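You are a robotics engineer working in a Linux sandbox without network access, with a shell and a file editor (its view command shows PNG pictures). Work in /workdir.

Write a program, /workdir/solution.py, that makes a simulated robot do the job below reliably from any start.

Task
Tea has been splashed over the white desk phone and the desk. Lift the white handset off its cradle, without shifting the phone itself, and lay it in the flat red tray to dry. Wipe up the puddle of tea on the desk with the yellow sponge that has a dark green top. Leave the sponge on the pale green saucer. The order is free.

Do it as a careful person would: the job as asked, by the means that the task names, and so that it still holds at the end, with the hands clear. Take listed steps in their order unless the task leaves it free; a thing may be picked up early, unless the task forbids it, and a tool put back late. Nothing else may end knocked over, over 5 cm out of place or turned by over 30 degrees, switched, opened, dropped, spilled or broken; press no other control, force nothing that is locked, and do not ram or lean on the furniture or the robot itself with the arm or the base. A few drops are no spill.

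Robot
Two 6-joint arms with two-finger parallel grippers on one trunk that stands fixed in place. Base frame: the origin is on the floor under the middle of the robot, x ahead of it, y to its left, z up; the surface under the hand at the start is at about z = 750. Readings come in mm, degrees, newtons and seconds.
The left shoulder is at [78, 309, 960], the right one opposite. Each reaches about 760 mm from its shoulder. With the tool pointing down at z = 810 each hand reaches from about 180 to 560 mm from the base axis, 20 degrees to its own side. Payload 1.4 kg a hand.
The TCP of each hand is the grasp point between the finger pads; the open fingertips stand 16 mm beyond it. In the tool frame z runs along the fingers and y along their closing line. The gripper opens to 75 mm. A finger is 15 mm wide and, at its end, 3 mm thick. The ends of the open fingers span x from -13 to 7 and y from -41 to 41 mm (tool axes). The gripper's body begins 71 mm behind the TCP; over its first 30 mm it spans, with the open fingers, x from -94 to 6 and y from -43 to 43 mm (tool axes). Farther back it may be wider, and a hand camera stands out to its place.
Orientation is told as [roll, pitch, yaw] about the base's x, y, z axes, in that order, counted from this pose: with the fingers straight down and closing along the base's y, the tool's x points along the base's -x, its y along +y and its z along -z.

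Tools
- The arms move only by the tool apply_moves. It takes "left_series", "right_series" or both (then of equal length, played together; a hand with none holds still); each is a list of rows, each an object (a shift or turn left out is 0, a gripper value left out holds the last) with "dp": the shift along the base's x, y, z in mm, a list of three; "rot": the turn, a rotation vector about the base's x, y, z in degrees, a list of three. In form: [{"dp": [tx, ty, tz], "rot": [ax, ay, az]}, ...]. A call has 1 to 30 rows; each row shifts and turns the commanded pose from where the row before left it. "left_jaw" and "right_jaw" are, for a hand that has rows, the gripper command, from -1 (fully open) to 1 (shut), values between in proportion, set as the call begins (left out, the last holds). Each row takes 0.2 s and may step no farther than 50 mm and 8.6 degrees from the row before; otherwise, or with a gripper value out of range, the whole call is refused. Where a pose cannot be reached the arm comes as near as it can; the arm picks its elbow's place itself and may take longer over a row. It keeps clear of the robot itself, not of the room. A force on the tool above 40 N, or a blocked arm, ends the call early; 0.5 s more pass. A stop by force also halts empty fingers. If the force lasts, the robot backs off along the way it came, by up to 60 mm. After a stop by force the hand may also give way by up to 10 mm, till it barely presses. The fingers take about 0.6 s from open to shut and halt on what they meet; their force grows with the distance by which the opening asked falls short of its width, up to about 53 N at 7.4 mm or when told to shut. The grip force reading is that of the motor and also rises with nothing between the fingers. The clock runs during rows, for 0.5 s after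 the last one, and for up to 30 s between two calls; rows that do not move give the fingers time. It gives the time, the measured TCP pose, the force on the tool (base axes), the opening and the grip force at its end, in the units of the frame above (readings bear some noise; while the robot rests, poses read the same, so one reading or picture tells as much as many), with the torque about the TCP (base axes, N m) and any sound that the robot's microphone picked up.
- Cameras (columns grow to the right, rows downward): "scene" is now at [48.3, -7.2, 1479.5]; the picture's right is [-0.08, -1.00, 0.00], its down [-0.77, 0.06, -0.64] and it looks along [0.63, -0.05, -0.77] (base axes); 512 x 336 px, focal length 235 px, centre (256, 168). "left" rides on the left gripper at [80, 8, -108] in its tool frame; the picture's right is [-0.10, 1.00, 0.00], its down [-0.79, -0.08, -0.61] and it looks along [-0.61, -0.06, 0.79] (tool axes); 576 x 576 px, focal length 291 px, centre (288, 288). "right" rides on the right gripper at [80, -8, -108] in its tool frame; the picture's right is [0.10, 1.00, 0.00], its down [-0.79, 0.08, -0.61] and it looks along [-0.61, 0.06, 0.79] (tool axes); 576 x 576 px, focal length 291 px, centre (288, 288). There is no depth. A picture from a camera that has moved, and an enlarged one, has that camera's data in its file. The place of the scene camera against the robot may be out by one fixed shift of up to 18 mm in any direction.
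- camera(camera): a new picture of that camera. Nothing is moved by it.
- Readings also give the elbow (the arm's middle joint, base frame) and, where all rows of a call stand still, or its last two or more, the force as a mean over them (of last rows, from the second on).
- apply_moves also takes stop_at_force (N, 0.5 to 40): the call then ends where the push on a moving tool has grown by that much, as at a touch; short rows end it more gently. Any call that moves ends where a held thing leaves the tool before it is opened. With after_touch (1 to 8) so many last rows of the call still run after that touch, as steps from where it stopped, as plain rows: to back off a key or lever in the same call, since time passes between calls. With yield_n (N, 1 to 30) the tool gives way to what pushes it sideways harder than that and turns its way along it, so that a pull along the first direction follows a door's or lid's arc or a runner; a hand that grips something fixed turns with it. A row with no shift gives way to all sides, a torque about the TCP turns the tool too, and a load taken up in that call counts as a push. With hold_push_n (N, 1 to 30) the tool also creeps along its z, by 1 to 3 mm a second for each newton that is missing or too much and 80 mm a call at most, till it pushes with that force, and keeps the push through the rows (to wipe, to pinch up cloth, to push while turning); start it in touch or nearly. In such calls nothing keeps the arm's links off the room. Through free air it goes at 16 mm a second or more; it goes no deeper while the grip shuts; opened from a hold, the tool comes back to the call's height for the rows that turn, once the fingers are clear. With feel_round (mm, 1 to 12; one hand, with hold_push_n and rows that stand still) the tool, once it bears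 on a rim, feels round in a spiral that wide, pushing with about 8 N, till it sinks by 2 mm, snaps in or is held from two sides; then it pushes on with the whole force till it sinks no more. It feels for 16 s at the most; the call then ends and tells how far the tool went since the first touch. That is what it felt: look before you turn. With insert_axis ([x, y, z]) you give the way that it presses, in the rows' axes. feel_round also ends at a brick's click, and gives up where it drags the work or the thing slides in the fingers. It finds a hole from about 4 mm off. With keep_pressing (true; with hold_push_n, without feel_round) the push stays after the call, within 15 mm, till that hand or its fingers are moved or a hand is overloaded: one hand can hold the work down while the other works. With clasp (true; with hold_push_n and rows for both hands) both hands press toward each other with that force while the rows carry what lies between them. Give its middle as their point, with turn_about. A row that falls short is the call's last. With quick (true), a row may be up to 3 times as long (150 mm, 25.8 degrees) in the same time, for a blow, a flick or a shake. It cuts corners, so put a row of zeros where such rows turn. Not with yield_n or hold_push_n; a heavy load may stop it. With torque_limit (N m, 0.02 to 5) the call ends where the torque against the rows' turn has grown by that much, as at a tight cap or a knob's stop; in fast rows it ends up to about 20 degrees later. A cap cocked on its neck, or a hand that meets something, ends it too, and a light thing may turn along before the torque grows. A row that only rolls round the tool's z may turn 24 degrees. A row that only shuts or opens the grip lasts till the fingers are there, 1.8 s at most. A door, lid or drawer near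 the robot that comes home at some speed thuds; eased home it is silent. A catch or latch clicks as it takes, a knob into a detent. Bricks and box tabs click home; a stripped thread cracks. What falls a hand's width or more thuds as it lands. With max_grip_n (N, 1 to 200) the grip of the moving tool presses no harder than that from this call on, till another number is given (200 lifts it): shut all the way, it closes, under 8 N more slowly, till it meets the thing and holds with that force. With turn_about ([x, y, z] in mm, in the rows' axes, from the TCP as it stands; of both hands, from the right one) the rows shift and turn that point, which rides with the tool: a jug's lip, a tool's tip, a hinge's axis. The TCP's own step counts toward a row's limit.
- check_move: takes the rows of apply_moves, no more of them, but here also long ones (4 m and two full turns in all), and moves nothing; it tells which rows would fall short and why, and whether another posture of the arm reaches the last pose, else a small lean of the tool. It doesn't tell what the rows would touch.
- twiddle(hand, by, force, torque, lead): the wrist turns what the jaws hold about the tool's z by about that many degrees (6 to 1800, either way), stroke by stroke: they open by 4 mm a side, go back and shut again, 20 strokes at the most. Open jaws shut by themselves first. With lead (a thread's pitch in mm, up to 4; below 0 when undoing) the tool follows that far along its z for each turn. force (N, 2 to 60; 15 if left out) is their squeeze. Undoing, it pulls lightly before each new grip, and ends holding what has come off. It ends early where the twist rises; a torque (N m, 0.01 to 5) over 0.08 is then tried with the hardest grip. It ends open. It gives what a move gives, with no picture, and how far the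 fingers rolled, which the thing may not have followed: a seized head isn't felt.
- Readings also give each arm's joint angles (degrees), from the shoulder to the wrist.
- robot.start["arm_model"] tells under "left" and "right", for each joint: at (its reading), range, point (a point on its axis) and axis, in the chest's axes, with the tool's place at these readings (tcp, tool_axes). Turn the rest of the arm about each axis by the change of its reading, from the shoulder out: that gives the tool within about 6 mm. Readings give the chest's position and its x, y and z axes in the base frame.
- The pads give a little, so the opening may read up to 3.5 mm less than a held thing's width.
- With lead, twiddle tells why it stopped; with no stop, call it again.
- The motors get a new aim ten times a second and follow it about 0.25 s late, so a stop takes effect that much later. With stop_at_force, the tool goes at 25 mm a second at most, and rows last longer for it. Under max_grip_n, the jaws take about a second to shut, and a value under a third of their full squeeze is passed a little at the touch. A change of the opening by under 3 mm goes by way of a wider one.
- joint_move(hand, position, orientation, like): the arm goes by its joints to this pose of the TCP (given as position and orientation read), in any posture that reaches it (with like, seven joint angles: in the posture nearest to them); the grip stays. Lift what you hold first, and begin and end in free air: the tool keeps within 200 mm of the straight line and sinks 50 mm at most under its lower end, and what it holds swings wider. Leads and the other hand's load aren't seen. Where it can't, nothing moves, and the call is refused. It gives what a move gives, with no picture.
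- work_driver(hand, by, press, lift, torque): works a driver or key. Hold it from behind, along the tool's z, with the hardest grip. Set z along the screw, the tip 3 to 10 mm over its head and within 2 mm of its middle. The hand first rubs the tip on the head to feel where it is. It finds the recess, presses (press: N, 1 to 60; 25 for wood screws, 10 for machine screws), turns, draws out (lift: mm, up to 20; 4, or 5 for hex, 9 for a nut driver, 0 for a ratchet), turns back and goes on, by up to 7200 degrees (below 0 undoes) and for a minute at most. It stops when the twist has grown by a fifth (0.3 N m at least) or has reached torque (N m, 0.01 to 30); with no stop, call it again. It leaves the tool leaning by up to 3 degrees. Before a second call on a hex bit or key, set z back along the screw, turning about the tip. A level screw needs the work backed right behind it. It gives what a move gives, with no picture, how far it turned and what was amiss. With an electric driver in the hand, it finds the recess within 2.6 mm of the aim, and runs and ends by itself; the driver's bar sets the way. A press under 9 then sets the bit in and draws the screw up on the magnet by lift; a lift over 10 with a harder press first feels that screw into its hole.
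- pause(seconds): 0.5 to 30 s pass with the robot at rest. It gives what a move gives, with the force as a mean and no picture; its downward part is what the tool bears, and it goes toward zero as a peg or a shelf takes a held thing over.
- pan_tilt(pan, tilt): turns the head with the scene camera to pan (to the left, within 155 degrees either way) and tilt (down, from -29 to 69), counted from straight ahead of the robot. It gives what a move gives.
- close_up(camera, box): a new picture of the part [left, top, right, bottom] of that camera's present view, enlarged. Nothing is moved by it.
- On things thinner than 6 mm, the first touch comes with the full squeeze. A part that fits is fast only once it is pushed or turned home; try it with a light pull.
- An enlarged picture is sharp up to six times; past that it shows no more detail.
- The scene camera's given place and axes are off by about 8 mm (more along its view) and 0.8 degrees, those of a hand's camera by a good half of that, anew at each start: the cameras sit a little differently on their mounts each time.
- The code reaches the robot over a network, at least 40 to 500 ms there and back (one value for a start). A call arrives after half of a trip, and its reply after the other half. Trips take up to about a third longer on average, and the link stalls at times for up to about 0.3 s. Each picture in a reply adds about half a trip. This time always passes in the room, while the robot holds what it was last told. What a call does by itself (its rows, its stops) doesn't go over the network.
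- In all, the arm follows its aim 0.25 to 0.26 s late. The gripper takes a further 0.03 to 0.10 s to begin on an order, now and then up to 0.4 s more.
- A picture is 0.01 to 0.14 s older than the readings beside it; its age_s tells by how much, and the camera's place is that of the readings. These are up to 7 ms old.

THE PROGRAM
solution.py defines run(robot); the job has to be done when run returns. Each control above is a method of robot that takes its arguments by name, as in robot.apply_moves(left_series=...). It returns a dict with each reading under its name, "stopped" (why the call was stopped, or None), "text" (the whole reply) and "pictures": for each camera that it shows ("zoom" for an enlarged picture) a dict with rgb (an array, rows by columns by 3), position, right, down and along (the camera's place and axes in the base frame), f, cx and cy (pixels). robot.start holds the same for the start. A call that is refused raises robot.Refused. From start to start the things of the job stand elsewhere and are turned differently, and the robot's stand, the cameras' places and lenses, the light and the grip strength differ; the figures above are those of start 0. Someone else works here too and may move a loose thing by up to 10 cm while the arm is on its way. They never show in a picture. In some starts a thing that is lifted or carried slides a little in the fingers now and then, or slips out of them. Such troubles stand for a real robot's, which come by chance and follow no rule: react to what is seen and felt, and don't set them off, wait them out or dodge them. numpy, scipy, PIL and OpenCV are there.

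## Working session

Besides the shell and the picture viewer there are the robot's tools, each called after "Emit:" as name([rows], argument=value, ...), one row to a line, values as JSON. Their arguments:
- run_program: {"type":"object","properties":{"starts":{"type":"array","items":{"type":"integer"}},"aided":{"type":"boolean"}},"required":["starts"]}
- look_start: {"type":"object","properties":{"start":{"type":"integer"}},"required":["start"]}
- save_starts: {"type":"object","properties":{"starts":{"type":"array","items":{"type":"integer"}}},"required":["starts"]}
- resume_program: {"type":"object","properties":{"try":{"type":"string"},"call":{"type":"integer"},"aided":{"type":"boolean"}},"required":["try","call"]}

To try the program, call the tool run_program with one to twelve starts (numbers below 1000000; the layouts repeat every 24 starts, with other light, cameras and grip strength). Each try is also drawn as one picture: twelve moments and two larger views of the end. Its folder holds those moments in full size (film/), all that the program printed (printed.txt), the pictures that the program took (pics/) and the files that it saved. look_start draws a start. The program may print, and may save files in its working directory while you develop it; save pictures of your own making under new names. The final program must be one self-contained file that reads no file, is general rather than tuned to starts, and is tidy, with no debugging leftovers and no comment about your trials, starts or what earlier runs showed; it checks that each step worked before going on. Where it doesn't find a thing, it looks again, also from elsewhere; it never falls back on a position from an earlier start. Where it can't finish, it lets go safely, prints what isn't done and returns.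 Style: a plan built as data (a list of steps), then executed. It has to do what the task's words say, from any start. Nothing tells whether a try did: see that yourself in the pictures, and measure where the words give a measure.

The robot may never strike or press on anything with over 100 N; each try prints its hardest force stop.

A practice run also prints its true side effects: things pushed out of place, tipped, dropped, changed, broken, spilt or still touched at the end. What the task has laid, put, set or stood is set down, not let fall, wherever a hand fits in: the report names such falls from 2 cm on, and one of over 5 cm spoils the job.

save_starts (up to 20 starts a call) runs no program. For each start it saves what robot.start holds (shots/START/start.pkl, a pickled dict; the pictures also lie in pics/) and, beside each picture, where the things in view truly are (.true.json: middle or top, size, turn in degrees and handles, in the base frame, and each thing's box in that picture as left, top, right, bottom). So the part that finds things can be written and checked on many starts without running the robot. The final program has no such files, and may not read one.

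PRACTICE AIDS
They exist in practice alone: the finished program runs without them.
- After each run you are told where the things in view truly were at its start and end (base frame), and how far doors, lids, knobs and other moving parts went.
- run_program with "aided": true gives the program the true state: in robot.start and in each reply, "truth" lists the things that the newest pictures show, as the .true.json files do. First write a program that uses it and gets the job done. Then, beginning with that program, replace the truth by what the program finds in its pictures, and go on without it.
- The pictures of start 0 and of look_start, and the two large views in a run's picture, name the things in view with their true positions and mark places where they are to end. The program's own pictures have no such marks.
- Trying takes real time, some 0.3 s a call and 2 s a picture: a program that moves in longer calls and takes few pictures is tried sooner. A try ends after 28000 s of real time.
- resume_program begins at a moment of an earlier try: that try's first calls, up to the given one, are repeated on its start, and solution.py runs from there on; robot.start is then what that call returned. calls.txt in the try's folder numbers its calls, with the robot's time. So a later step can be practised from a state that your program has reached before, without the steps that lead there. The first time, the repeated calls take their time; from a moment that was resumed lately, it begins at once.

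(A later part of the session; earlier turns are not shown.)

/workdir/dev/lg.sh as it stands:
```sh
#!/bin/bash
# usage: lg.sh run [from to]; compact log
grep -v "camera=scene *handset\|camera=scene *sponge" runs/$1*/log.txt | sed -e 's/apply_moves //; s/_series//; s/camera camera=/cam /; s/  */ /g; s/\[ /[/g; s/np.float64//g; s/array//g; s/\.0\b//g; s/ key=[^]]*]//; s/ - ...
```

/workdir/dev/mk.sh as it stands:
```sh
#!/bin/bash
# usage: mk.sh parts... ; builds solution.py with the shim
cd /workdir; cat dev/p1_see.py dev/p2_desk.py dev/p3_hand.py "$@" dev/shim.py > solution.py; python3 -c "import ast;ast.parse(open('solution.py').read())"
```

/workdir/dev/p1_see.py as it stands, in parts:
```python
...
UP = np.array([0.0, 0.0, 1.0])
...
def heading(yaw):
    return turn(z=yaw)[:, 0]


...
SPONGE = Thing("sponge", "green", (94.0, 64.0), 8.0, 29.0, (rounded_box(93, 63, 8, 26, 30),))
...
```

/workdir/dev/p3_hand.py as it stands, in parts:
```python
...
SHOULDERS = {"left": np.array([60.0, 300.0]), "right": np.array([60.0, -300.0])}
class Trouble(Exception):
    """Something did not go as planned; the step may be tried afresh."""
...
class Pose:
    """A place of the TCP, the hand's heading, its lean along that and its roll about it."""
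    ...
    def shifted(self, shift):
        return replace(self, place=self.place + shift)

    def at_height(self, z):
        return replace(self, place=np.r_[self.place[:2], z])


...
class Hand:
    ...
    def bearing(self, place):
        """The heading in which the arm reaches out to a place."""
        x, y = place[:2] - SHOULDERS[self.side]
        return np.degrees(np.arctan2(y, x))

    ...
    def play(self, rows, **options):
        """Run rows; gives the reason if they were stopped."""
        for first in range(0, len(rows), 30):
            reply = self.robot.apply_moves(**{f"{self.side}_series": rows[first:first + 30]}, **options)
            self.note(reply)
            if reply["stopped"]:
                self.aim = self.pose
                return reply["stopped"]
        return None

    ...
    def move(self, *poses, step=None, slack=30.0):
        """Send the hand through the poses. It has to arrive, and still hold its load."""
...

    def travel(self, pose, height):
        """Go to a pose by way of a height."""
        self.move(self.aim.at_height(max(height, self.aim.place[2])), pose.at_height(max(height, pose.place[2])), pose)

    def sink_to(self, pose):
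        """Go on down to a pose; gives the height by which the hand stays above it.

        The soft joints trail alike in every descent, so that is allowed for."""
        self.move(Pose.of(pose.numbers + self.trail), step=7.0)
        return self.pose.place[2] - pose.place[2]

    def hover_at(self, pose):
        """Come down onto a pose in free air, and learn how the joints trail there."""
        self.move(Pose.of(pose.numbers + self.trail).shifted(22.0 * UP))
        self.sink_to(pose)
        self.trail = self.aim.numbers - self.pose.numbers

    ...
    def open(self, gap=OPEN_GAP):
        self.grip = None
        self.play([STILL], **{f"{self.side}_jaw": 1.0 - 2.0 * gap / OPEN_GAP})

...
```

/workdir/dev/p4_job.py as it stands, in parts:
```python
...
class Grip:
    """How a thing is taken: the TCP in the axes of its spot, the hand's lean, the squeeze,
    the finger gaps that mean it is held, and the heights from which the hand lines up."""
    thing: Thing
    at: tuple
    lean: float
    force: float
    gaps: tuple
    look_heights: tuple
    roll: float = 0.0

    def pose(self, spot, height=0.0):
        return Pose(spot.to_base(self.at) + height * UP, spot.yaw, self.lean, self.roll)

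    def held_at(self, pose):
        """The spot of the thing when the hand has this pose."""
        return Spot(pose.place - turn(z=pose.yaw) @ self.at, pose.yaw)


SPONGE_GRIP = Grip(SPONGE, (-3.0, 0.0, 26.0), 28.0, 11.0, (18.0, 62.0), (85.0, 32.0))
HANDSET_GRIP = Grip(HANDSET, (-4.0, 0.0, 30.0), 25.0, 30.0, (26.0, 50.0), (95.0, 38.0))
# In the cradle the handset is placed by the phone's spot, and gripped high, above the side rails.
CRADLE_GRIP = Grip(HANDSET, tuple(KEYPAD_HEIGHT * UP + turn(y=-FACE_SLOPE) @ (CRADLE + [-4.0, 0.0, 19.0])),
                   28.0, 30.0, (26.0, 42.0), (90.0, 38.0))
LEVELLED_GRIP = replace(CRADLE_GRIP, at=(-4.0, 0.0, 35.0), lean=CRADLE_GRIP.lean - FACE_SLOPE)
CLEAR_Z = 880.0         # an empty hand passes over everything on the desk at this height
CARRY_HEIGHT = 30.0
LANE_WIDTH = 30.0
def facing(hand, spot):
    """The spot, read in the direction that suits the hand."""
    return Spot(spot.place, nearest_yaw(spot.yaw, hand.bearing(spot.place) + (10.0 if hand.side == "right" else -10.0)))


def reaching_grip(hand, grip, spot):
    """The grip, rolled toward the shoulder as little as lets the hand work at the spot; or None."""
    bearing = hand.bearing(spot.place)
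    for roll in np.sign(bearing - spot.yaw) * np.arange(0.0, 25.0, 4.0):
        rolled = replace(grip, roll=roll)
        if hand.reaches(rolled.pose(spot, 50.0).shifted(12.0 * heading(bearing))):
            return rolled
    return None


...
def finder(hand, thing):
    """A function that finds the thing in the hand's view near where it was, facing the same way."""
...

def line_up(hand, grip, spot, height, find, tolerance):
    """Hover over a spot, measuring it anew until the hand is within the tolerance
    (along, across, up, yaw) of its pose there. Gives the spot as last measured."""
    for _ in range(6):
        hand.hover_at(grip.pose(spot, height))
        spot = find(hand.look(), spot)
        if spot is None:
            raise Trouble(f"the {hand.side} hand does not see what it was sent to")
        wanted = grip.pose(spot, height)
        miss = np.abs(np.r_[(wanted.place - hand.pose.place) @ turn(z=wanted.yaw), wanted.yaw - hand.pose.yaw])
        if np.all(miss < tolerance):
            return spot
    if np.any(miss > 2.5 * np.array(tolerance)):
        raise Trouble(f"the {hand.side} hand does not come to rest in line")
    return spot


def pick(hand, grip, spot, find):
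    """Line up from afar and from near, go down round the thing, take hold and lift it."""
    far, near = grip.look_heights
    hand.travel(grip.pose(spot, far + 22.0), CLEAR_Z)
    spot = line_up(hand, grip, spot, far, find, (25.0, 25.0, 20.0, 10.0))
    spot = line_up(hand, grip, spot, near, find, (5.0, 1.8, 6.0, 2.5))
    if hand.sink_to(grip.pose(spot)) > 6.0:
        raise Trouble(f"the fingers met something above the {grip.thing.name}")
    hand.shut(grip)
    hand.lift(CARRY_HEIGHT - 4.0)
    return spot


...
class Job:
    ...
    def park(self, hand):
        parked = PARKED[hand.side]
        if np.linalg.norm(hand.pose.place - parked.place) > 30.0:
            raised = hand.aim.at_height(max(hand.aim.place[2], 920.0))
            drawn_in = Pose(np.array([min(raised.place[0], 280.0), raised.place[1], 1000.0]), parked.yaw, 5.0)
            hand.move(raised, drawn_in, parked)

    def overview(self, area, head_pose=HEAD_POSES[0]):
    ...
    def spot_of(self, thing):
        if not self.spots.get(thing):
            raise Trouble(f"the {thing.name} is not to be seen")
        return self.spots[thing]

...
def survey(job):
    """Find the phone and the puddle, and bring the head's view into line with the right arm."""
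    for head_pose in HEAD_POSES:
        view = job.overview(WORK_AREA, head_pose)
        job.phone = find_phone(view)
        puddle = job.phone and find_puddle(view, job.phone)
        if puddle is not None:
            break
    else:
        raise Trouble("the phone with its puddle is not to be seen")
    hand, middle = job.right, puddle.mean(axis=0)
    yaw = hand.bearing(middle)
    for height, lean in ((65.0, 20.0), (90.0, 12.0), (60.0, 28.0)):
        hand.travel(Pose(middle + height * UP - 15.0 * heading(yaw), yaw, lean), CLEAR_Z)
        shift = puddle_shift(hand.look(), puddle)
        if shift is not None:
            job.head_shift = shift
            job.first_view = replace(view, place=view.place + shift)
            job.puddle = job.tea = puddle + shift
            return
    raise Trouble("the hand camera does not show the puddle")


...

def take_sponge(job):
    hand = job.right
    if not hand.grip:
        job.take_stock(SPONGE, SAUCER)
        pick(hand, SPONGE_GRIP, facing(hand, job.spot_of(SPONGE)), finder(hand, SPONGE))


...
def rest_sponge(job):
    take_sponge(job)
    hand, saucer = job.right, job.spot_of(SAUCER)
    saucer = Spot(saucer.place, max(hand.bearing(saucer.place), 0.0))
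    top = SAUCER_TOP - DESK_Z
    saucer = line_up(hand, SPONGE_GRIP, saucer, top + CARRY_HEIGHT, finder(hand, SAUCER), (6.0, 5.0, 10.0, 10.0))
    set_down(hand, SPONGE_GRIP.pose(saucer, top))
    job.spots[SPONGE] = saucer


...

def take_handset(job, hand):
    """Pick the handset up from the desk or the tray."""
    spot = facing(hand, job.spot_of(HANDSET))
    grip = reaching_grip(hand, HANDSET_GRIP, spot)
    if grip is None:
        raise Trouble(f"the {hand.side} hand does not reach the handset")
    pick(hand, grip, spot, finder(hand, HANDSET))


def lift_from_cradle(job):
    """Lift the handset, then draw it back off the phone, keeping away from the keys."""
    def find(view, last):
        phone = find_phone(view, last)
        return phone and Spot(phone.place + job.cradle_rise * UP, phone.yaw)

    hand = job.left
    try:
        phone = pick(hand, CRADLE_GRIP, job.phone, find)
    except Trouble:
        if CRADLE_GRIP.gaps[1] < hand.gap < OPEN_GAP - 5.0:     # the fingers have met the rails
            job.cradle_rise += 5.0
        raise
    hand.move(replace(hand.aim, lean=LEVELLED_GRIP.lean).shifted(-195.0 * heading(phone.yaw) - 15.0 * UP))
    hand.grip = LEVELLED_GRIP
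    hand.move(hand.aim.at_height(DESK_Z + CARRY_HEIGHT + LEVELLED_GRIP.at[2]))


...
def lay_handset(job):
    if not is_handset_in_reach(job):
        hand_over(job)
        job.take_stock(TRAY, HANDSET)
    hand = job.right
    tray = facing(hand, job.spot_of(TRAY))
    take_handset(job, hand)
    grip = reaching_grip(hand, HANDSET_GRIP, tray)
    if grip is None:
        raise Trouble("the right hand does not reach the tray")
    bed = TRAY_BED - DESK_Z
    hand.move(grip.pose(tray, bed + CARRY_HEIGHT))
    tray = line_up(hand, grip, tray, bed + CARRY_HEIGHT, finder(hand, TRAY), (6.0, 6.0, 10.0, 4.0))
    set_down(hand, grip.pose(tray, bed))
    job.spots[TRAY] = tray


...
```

```bash
cd /workdir; python3 - <<'E'
s=open('/workdir/dev/p3_hand.py').read()
s=s.replace('''            if reply["stopped"]:
                self.aim = self.pose
                return reply["stopped"]
''','''            if reply["stopped"] or "out of reach" in reply["text"]:
                self.aim = self.pose
                return reply["stopped"] or "out of reach"
''')
a=s.index('    def travel('); b=s.index('    def sink_to')
s=s[:a]+s[b:]
open('/workdir/dev/p3_hand.py','w').write(s)

s=open('/workdir/dev/p4_job.py').read()
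s=s.replace('''CLEAR_Z = 880.0         # an empty hand passes over everything on the desk at this height
''','')
s=s.replace("    look_heights: tuple\n","    hover: float\n").replace("and the heights from which the hand lines up","and the height from which the hand goes down")
s=s.replace("(85.0, 32.0))","32.0)").replace("(95.0, 38.0))","38.0)").replace("(90.0, 38.0))","38.0)")
s=s.replace("rolled.pose(spot, 50.0).shifted(12.0 * heading(bearing))","rolled.pose(spot, 60.0).shifted(12.0 * heading(bearing))")
s=s.replace('''def line_up(hand, grip, spot, height, find, tolerance):
    """Hover over a spot, measuring''','''def line_up(hand, grip, spot, offset, find, tolerance):
    """Hover at an offset from a spot, measuring''')
s=s.replace("hand.hover_at(grip.pose(spot, height))","hand.hover_at(grip.pose(spot).shifted(offset))").replace("wanted = grip.pose(spot, height)","wanted = grip.pose(spot).shifted(offset)")
s=s.replace('''    far, near = grip.look_heights
    hand.travel(grip.pose(spot, far + 22.0), CLEAR_Z)
    spot = line_up(hand, grip, spot, far, find, (25.0, 25.0, 20.0, 10.0))
    spot = line_up(hand, grip, spot, near, find, (5.0, 1.8, 6.0, 2.5))
''','''    afar = 90.0 * UP - 40.0 * heading(hand.bearing(spot.place))
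    spot = line_up(hand, grip, spot, afar, find, (25.0, 25.0, 20.0, 10.0))
    spot = line_up(hand, grip, spot, grip.hover * UP, find, (5.0, 1.8, 6.0, 2.5))
''')
s=s.replace('''            raised = hand.aim.at_height(max(hand.aim.place[2], 920.0))
            drawn_in = Pose(np.array([min(raised.place[0], 280.0), raised.place[1], 1000.0]), parked.yaw, 5.0)
            hand.move(raised, drawn_in, parked)
''','''            bearing = hand.bearing(hand.pose.place)
            hand.move(Pose(np.r_[SHOULDERS[hand.side], 1000.0] + 230.0 * heading(bearing), bearing, 8.0), parked)
''')
s=s.replace('''((65.0, 20.0), (90.0, 12.0), (60.0, 28.0)):
        hand.travel(Pose(middle + height * UP - 15.0 * heading(yaw), yaw, lean), CLEAR_Z)''','''((65.0, 22.0), (90.0, 26.0), (60.0, 30.0)):
        hand.move(Pose(middle + height * UP - 15.0 * heading(yaw), yaw, lean))''')
s=s.replace('''        pick(hand, SPONGE_GRIP, facing(hand, job.spot_of(SPONGE)), finder(hand, SPONGE))
''','''        take(job, hand, SPONGE_GRIP)
''')
a=s.index('def take_handset'); b=s.index('def lift_from_cradle')
s=s[:a]+s[b:]
s=s.replace('''def take_sponge(job):''','''def take(job, hand, grip):
    """Pick a thing up from where the head has seen it."""
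    spot = facing(hand, job.spot_of(grip.thing))
    rolled = reaching_grip(hand, grip, spot)
    if rolled is None:
        raise Trouble(f"the {hand.side} hand does not reach the {grip.thing.name}")
    pick(hand, rolled, spot, finder(hand, grip.thing))
    hand.grip = grip


def take_sponge(job):''')
s=s.replace("take_handset(job, hand)","take(job, hand, HANDSET_GRIP)")
s=s.replace("saucer, top + CARRY_HEIGHT, finder","saucer, (top + CARRY_HEIGHT) * UP, finder").replace("tray, bed + CARRY_HEIGHT, finder","tray, (bed + CARRY_HEIGHT) * UP, finder")
open('/workdir/dev/p4_job.py','w').write(s)
E
dev/mk.sh dev/p4_job.py
```

```text
(no output)
```

Emit:
run_program(starts=[0], aided=true)

```text
start 0: the program ran to its end; ended at 199 s after 131 calls; force stops 0; side effects: none; picture: runs/011_start0/film.png
truly, at the start (base frame, mm): cordless phone handset middle [569.0, 225.0, 811.0], turned -87.0 degrees; void card tray bed top [600.0, -120.0, 754.0], turned -90.0 degrees; sponge middle [474.0, -108.0, 766.0]; saucer middle [477.0, -310.0, 756.0], turned 61.0 degrees; white printer scanner lid middle [570.0, 558.0, 921.0], turned to -0.0 degrees (shut 0.0, open 80.0); white printer middle [568.0, 578.0, 841.0], turned -178.0 degrees; void card tray middle [600.0, -120.0, 756.0], turned -90.0 degrees; desk phone hash key middle [518.0, 105.0, 784.0], slid to -0.0 (shut 0.0, open 2.0); desk phone nine key middle [537.0, 106.0, 788.0], slid to -0.0 (shut 0.0, open 2.0); desk phone zero key middle [517.0, 126.0, 783.0], slid to -0.0 (shut 0.0, open 2.0); desk phone six key middle [556.0, 107.0, 792.0], slid to -0.0 (shut 0.0, open 2.0); desk phone eight key middle [536.0, 127.0, 788.0], slid to -0.0 (shut 0.0, open 2.0); desk phone star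 key middle [516.0, 147.0, 783.0], slid to -0.0 (shut 0.0, open 2.0); desk phone three key middle [575.0, 109.0, 797.0], slid to -0.0 (shut 0.0, open 2.0); desk phone five key middle [555.0, 128.0, 792.0], slid to -0.0 (shut 0.0, open 2.0); desk phone seven key middle [535.0, 148.0, 787.0], slid to -0.0 (shut 0.0, open 2.0)
truly, at the end (base frame, mm): cordless phone handset middle [605.0, -127.0, 772.0], turned -1.0 degrees; void card tray bed top [599.0, -120.0, 754.0], turned -90.0 degrees; sponge middle [482.0, -310.0, 778.0]; saucer middle [477.0, -310.0, 756.0], turned 61.0 degrees; white printer scanner lid middle [570.0, 558.0, 921.0], turned to -0.0 degrees (shut 0.0, open 80.0); white printer middle [568.0, 578.0, 841.0], turned -178.0 degrees; gift box cord handle middle [422.0, -755.0, 891.0], turned to 138.0 degrees (shut -25.0, open 138.0); desk phone star key middle [516.0, 147.0, 783.0], slid to -0.0 (shut 0.0, open 2.0)
truly, parts that move: white printer scanner lid turns from 0 (shut) to 80 (open) degrees: -0 at the start, -0 to -0 on the way, -0 at the end; desk phone hash key slides from 0 (shut) to 2 (open) mm: -0 at the start, -0 to -0 on the way, -0 at the end; desk phone nine key slides from 0 (shut) to 2 (open) mm: -0 at the start, -0 to -0 on the way, -0 at the end; desk phone zero key slides from 0 (shut) to 2 (open) mm: -0 at the start, -0 to -0 on the way, -0 at the end; desk phone six key slides from 0 (shut) to 2 (open) mm: -0 at the start, -0 to -0 on the way, -0 at the end; desk phone eight key slides from 0 (shut) to 2 (open) mm: -0 at the start, -0 to -0 on the way, -0 at the end; desk phone star key slides from 0 (shut) to 2 (open) mm: -0 at the start, -0 to -0 on the way, -0 at the end; desk phone three key slides from 0 (shut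) to 2 (open) mm: -0 at the start, -0 to -0 on the way, -0 at the end
```

View /workdir/runs/011_start0/film.png

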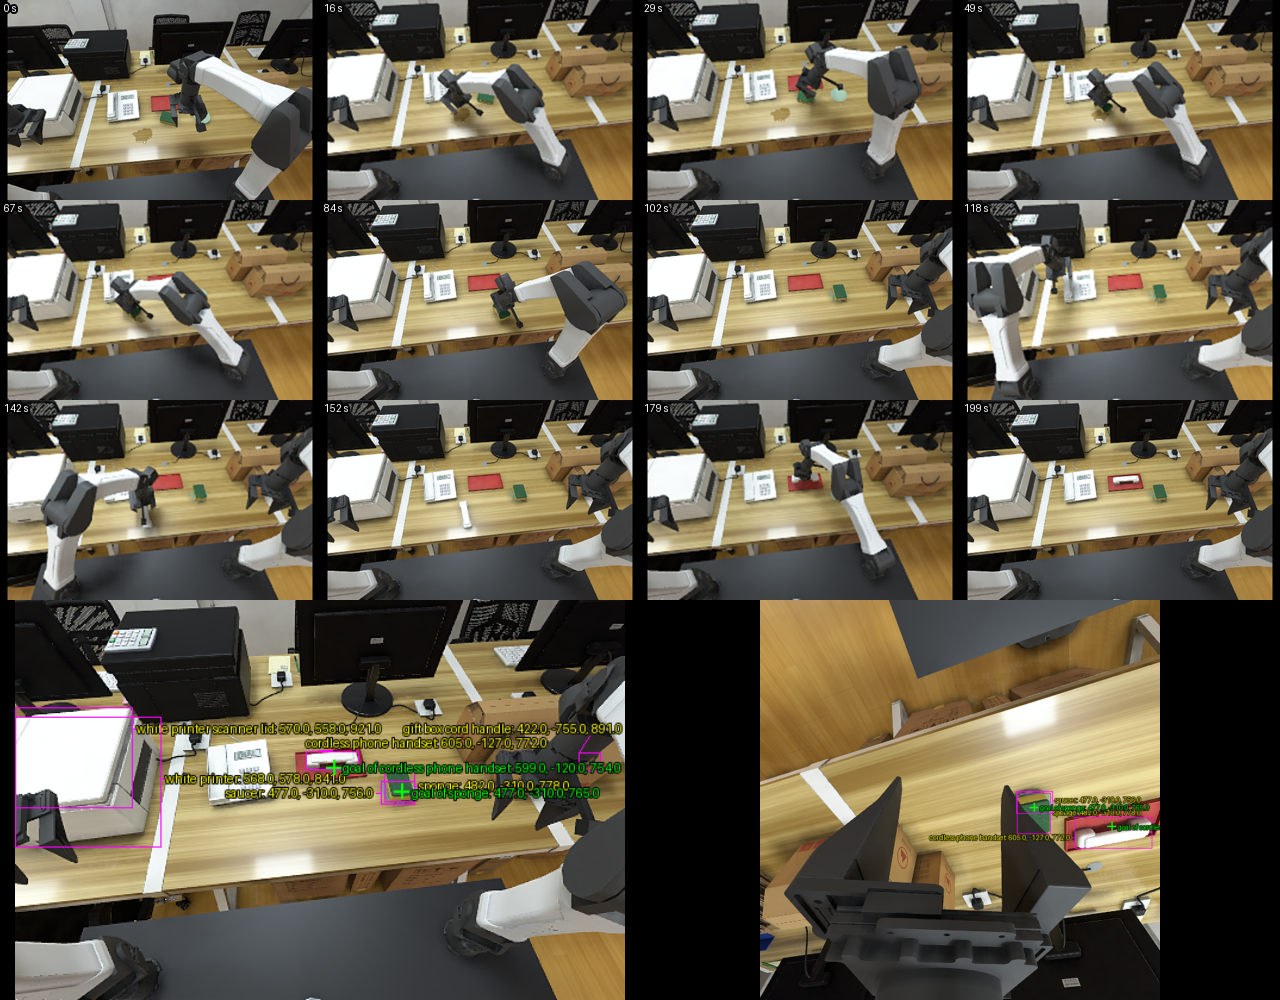

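```bash
cd /workdir; dev/lg.sh 011 | awk '/leave the sponge/{p=1} p' | grep -v close_up | cut -c1-130
```

```text
===== leave the sponge on the saucer
50 right=9r [105.6 -126.8 22.1] [469 -297.2 835.2] [0.4 27.7 -0.4] gap39.8 f6.3
51 right=4r [0 0 -22] [472.4 -297.1 816.1] [0.4 27.8 -0.4] gap39.8 f6.2
52 cam right
 find_thing saucer (([479.7, -310.3, 751.7]), (-5.1))
53 right=2r [4.3 -13.2 25.6] [470.3 -310.4 828.2] [-0.1 26.2 0 ] gap39.8 f6.7
54 right=4r [0 0 -22] [477.1 -311.1 819.9] [-0 27.9 -0.1] gap39.8 f6.5
55 cam right
 find_thing saucer (([480.3, -311.8, 752.1]), (-4.2))
56 right=5r [0.2 -0.7 -33.8] [479.7 -311.1 792.9] [0.3 28.7 0.2] gap39.9 f7.5
57 right=1r [0 0 0] right_jaw=-0.9973333333333334 [478.9 -311.3 789.8] [0.5 28.6 0.2] gap74.9 f0.1
58 right=6r [0 0 45] [471.3 -310.9 818.6] [0.5 26.7 0.3] gap74.9 f0.2
59 right=3r [0 0 16.2] [472.3 -311.1 834.6] [0.5 26.8 0.3] gap74.9 f0.1
60 right=1r [0 0 0] right_jaw=-1 [472.4 -311.2 834.6] [0.5 26.8 0.3] gap74.9 f0
61 right=11r [-244.6 -106.8 168 ] [229.8 -417.5 1011.5] [-20.2 0.1 -0.1] gap74.9 f0.2
 find_thing sponge (([480.5, -296.9, 762 ]), (0))
 saucer_offset 5.374616380582047
===== result True
===== lift the handset off its cradle
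 find_phone (([541.3, 145.2, 750 ]), (4.4))
 find_thing sponge (([489 , -303.2, 750 ]), (-0.3))
 find_thing saucer None
 find_thing tray (([599.6, -104.6, 750 ]), (90.8))
 find_thing handset None
66 left=6r [70 -181.2 -50 ] [299.3 238.7 962.7] [4.3 10.2 -0.2] gap75 f0.1
67 left=7r [219.8 12.2 -18.6] [516.6 248.6 942.3] [4.4 27.9 -0.4] gap75 f0.2
68 left=4r [0 0 -22] [520.1 248.6 926.1] [4.4 28.5 -0.4] gap75 f0.1
69 cam left
 find_phone (([548.3, 133.7, 747.2]), (2.8))
70 left=2r [47.5 -21.8 -39.5] [566.9 229.1 883.8] [3 28 0] gap75 f0.1
71 left=4r [0 0 -22] [568.6 229.3 865 ] [3 28 0] gap75 f0.1
72 cam left
 find_phone (([547.7, 129.8, 746.8]), (1.9))
73 left=1r [-0.3 -6.8 21.1] [563.9 224.4 872 ] [2.1 26.7 0.4] gap75 f0
74 left=4r [0 0 -22] [568.4 223 864.9] [2 28.2 0.2] gap75 f0
75 cam left
 find_phone (([546.8, 128.9, 747.1]), (2))
76 left=6r [-1.2 -1.3 -38.5] [567.2 222.6 825 ] [2 27.9 0.2] gap75 f0.1
77 left=3r [0 0 0] max_grip_n=30 left_jaw=1 [567.3 221.9 824.8] [1.9 28 0.1] gap36 f31.5
78 left=4r [0 0 31] [565.5 221.9 836 ] [2 26.9 0.2] gap36 f31.1
79 left=3r [0 0 19.8] [558.6 223.2 852.9] [2.1 25.1 0.5] gap36 f30.7
80 left=10r [-194.9 -6.9 -15 ] [369.5 217.2 850.1] [1.8 14.1 1.1] gap36 f31.8
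81 left=2r [0 0 -39.3] [370.5 216.1 816.4] [1.7 15 0.8] gap36 f31.3
82 left=11r [6.2 -202.1 0 ] [376.1 14 814.9] [4.5 14.6 -0.1] gap36 f30.7
83 left=1r [-1.4 -0.6 -1 ] [374.9 13.8 814 ] [4.4 14 0.4] gap36 f31.5
84 left=4r [0 0 -22] [375.8 12 794.2] [4.3 14.3 0.2] gap36 f31.3
85 left=2r [1.3 0.1 -13.2] [377.8 10.7 782.7] [4.3 14.9 -0.2] gap36 f31.3
86 left=1r [0 0 0] left_jaw=-0.8933333333333333 [377.7 10.6 782.7] [4.4 14.9 -0.1] gap71.2 f0
87 left=6r [0 0 45] [374.4 14.5 815.9] [4.3 14 1 ] gap71.2 f0.2
88 left=2r [0 0 11.8] [374.4 14.5 827.7] [4.3 14 0.9] gap71.2 f0.1
89 left=1r [0 0 0] left_jaw=-1 [374.5 14.4 827.7] [4.3 14 0.9] gap75.1 f0
90 left=19r [-147.1 408.4 174.4] [229.6 419.1 1008 ] [20.1 0.3 0.4] gap75.1 f0.1
 find_phone (([541.2, 145.1, 750 ]), (4.7))
 find_thing sponge (([489.1, -303.2, 750 ]), (-0.8))
 find_thing saucer None
 find_thing tray (([599.5, -104.8, 750 ]), (90.7))
 find_thing handset (([381.1, 31.7, 750 ]), (10.3))
93 check_move right=1r [155.5 459.6 -170 ] TEXT every row is in reach
===== result True
===== lay the handset in the tray
 find_thing handset None
 find_phone (([541.2, 145.1, 750 ]), (4.6))
 find_thing sponge (([489.1, -303.1, 750 ]), (-0.7))
 find_thing saucer None
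 find_thing tray (([599.5, -104.6, 750 ]), (90.7))
 find_thing handset (([381.5, 31.4, 750 ]), (10.9))
98 check_move right=1r [155.9 459.3 -170 ] TEXT every row is in reach
99 check_move right=1r [155.9 459.3 -170 ] TEXT every row is in reach
100 right=13r [117 420.6 -123.2] [345.7 1.3 888.5] [11.2 24.7 0.5] gap74.9 f0.1
101 right=4r [0 0 -22] [348.1 3.9 870.5] [11.2 25.2 0.8] gap74.9 f0.1
102 cam right
 find_thing handset (([381.6, 25.7, 738.9]), (6.6))
103 right=2r [29.5 21.3 -41.6] [374.7 24.6 828 ] [7.1 24.8 -0.1] gap74.9 f0.2
104 right=4r [0 0 -22] [376.6 27.1 807.3] [7 24.9 0 ] gap74.9 f0
105 cam right
 find_thing handset (([382.2, 28 , 747.4]), (7.1))
106 right=1r [1.6 0.4 30.1] [372.2 20.7 820.2] [6.9 23.1 -1.6] gap74.9 f0
107 right=4r [0 0 -22] [378.7 27.8 816.7] [6.9 25 0.2] gap74.9 f0
108 cam right
 find_thing handset (([381.8, 26.8, 747.1]), (7.2))
109 right=6r [-0.9 -1.5 -39.6] [378.1 26.7 775.9] [6.9 25 -0.2] gap74.9 f0.1
110 right=3r [0 0 0] max_grip_n=30 right_jaw=1 [379 26.1 774.6] [6.9 25.1 -0.1] gap35.8 f26.7
111 right=4r [0 0 31] [371.2 17.1 787.4] [6.9 23.1 -1.9] gap35.8 f26.2
112 right=3r [0 0 18.2] [372.5 18.1 805.1] [6.9 23.1 -1.9] gap35.8 f26.4
113 check_move right=1r [233.6 -125.4 21.2] TEXT right hand would fall short: row 1 (row 1: the arm can't take that pose from this
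114 check_move right=1r [233.6 -125.4 21.2] TEXT right hand would fall short: row 1 (row 1: the arm can't take that pose from this
115 check_move right=1r [233.6 -125.4 21.2] TEXT right hand would fall short: row 1 (row 1: the arm can't take that pose from this
116 check_move right=1r [233.6 -125.4 21.2] TEXT every row is in reach
117 right=14r [222.3 -129.5 -4.8] [596.6 -107.7 811.7] [90.3 24.3 -11.4] gap35.8 f25.7
118 right=1r [-0.5 -5.5 14.5] [593.6 -113 812 ] [90.5 23.9 -10.6] gap35.8 f25.9
119 right=4r [0 0 -22] [594.7 -112.8 799.4] [90.5 24.1 -11.2] gap35.8 f26.1
120 cam right
 find_thing tray (([605.5, -110.1, 756.2]), (91.8))
121 right=3r [10.9 -1.3 42.8] [608.3 -113.2 853.7] [91.8 25.3 -13.8] gap35.8 f26.1
122 right=4r [0 0 -22] [607.8 -113.8 828.4] [91.7 25.1 -13.1] gap35.8 f25.8
123 cam right
 find_thing tray (([608.5, -114.6, 755.4]), (92))
124 right=7r [0.8 -4.8 -43 ] [608.5 -117.7 786.3] [92.1 25.1 -12.3] gap35.8 f25.8
125 right=1r [0 0 -5] [609.2 -118 783.1] [92.1 25 -12.3] gap35.8 f26.1
126 right=1r [0 0 0] right_jaw=-0.8879999999999999 [610.3 -117.7 783.5] [92 25.1 -12.4] gap70.7 f0.2
127 right=6r [0 0 45] [610 -118.3 821 ] [92.1 25 -12 ] gap70.7 f0.1
128 right=1r [0 0 0] right_jaw=-1 [610.4 -118 820.7] [92.3 25 -12.2] gap74.9 f0.1
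129 right=22r [-380.8 -299.8 185.7] [229 -417.7 1010 ] [-20.1 0.1 -0.4] gap74.9 f0.1
 find_thing handset (([606.6, -111.9, 754 ]), (87.9))
 find_thing tray (([598.2, -104.5, 750 ]), (90.4))
===== result True
```

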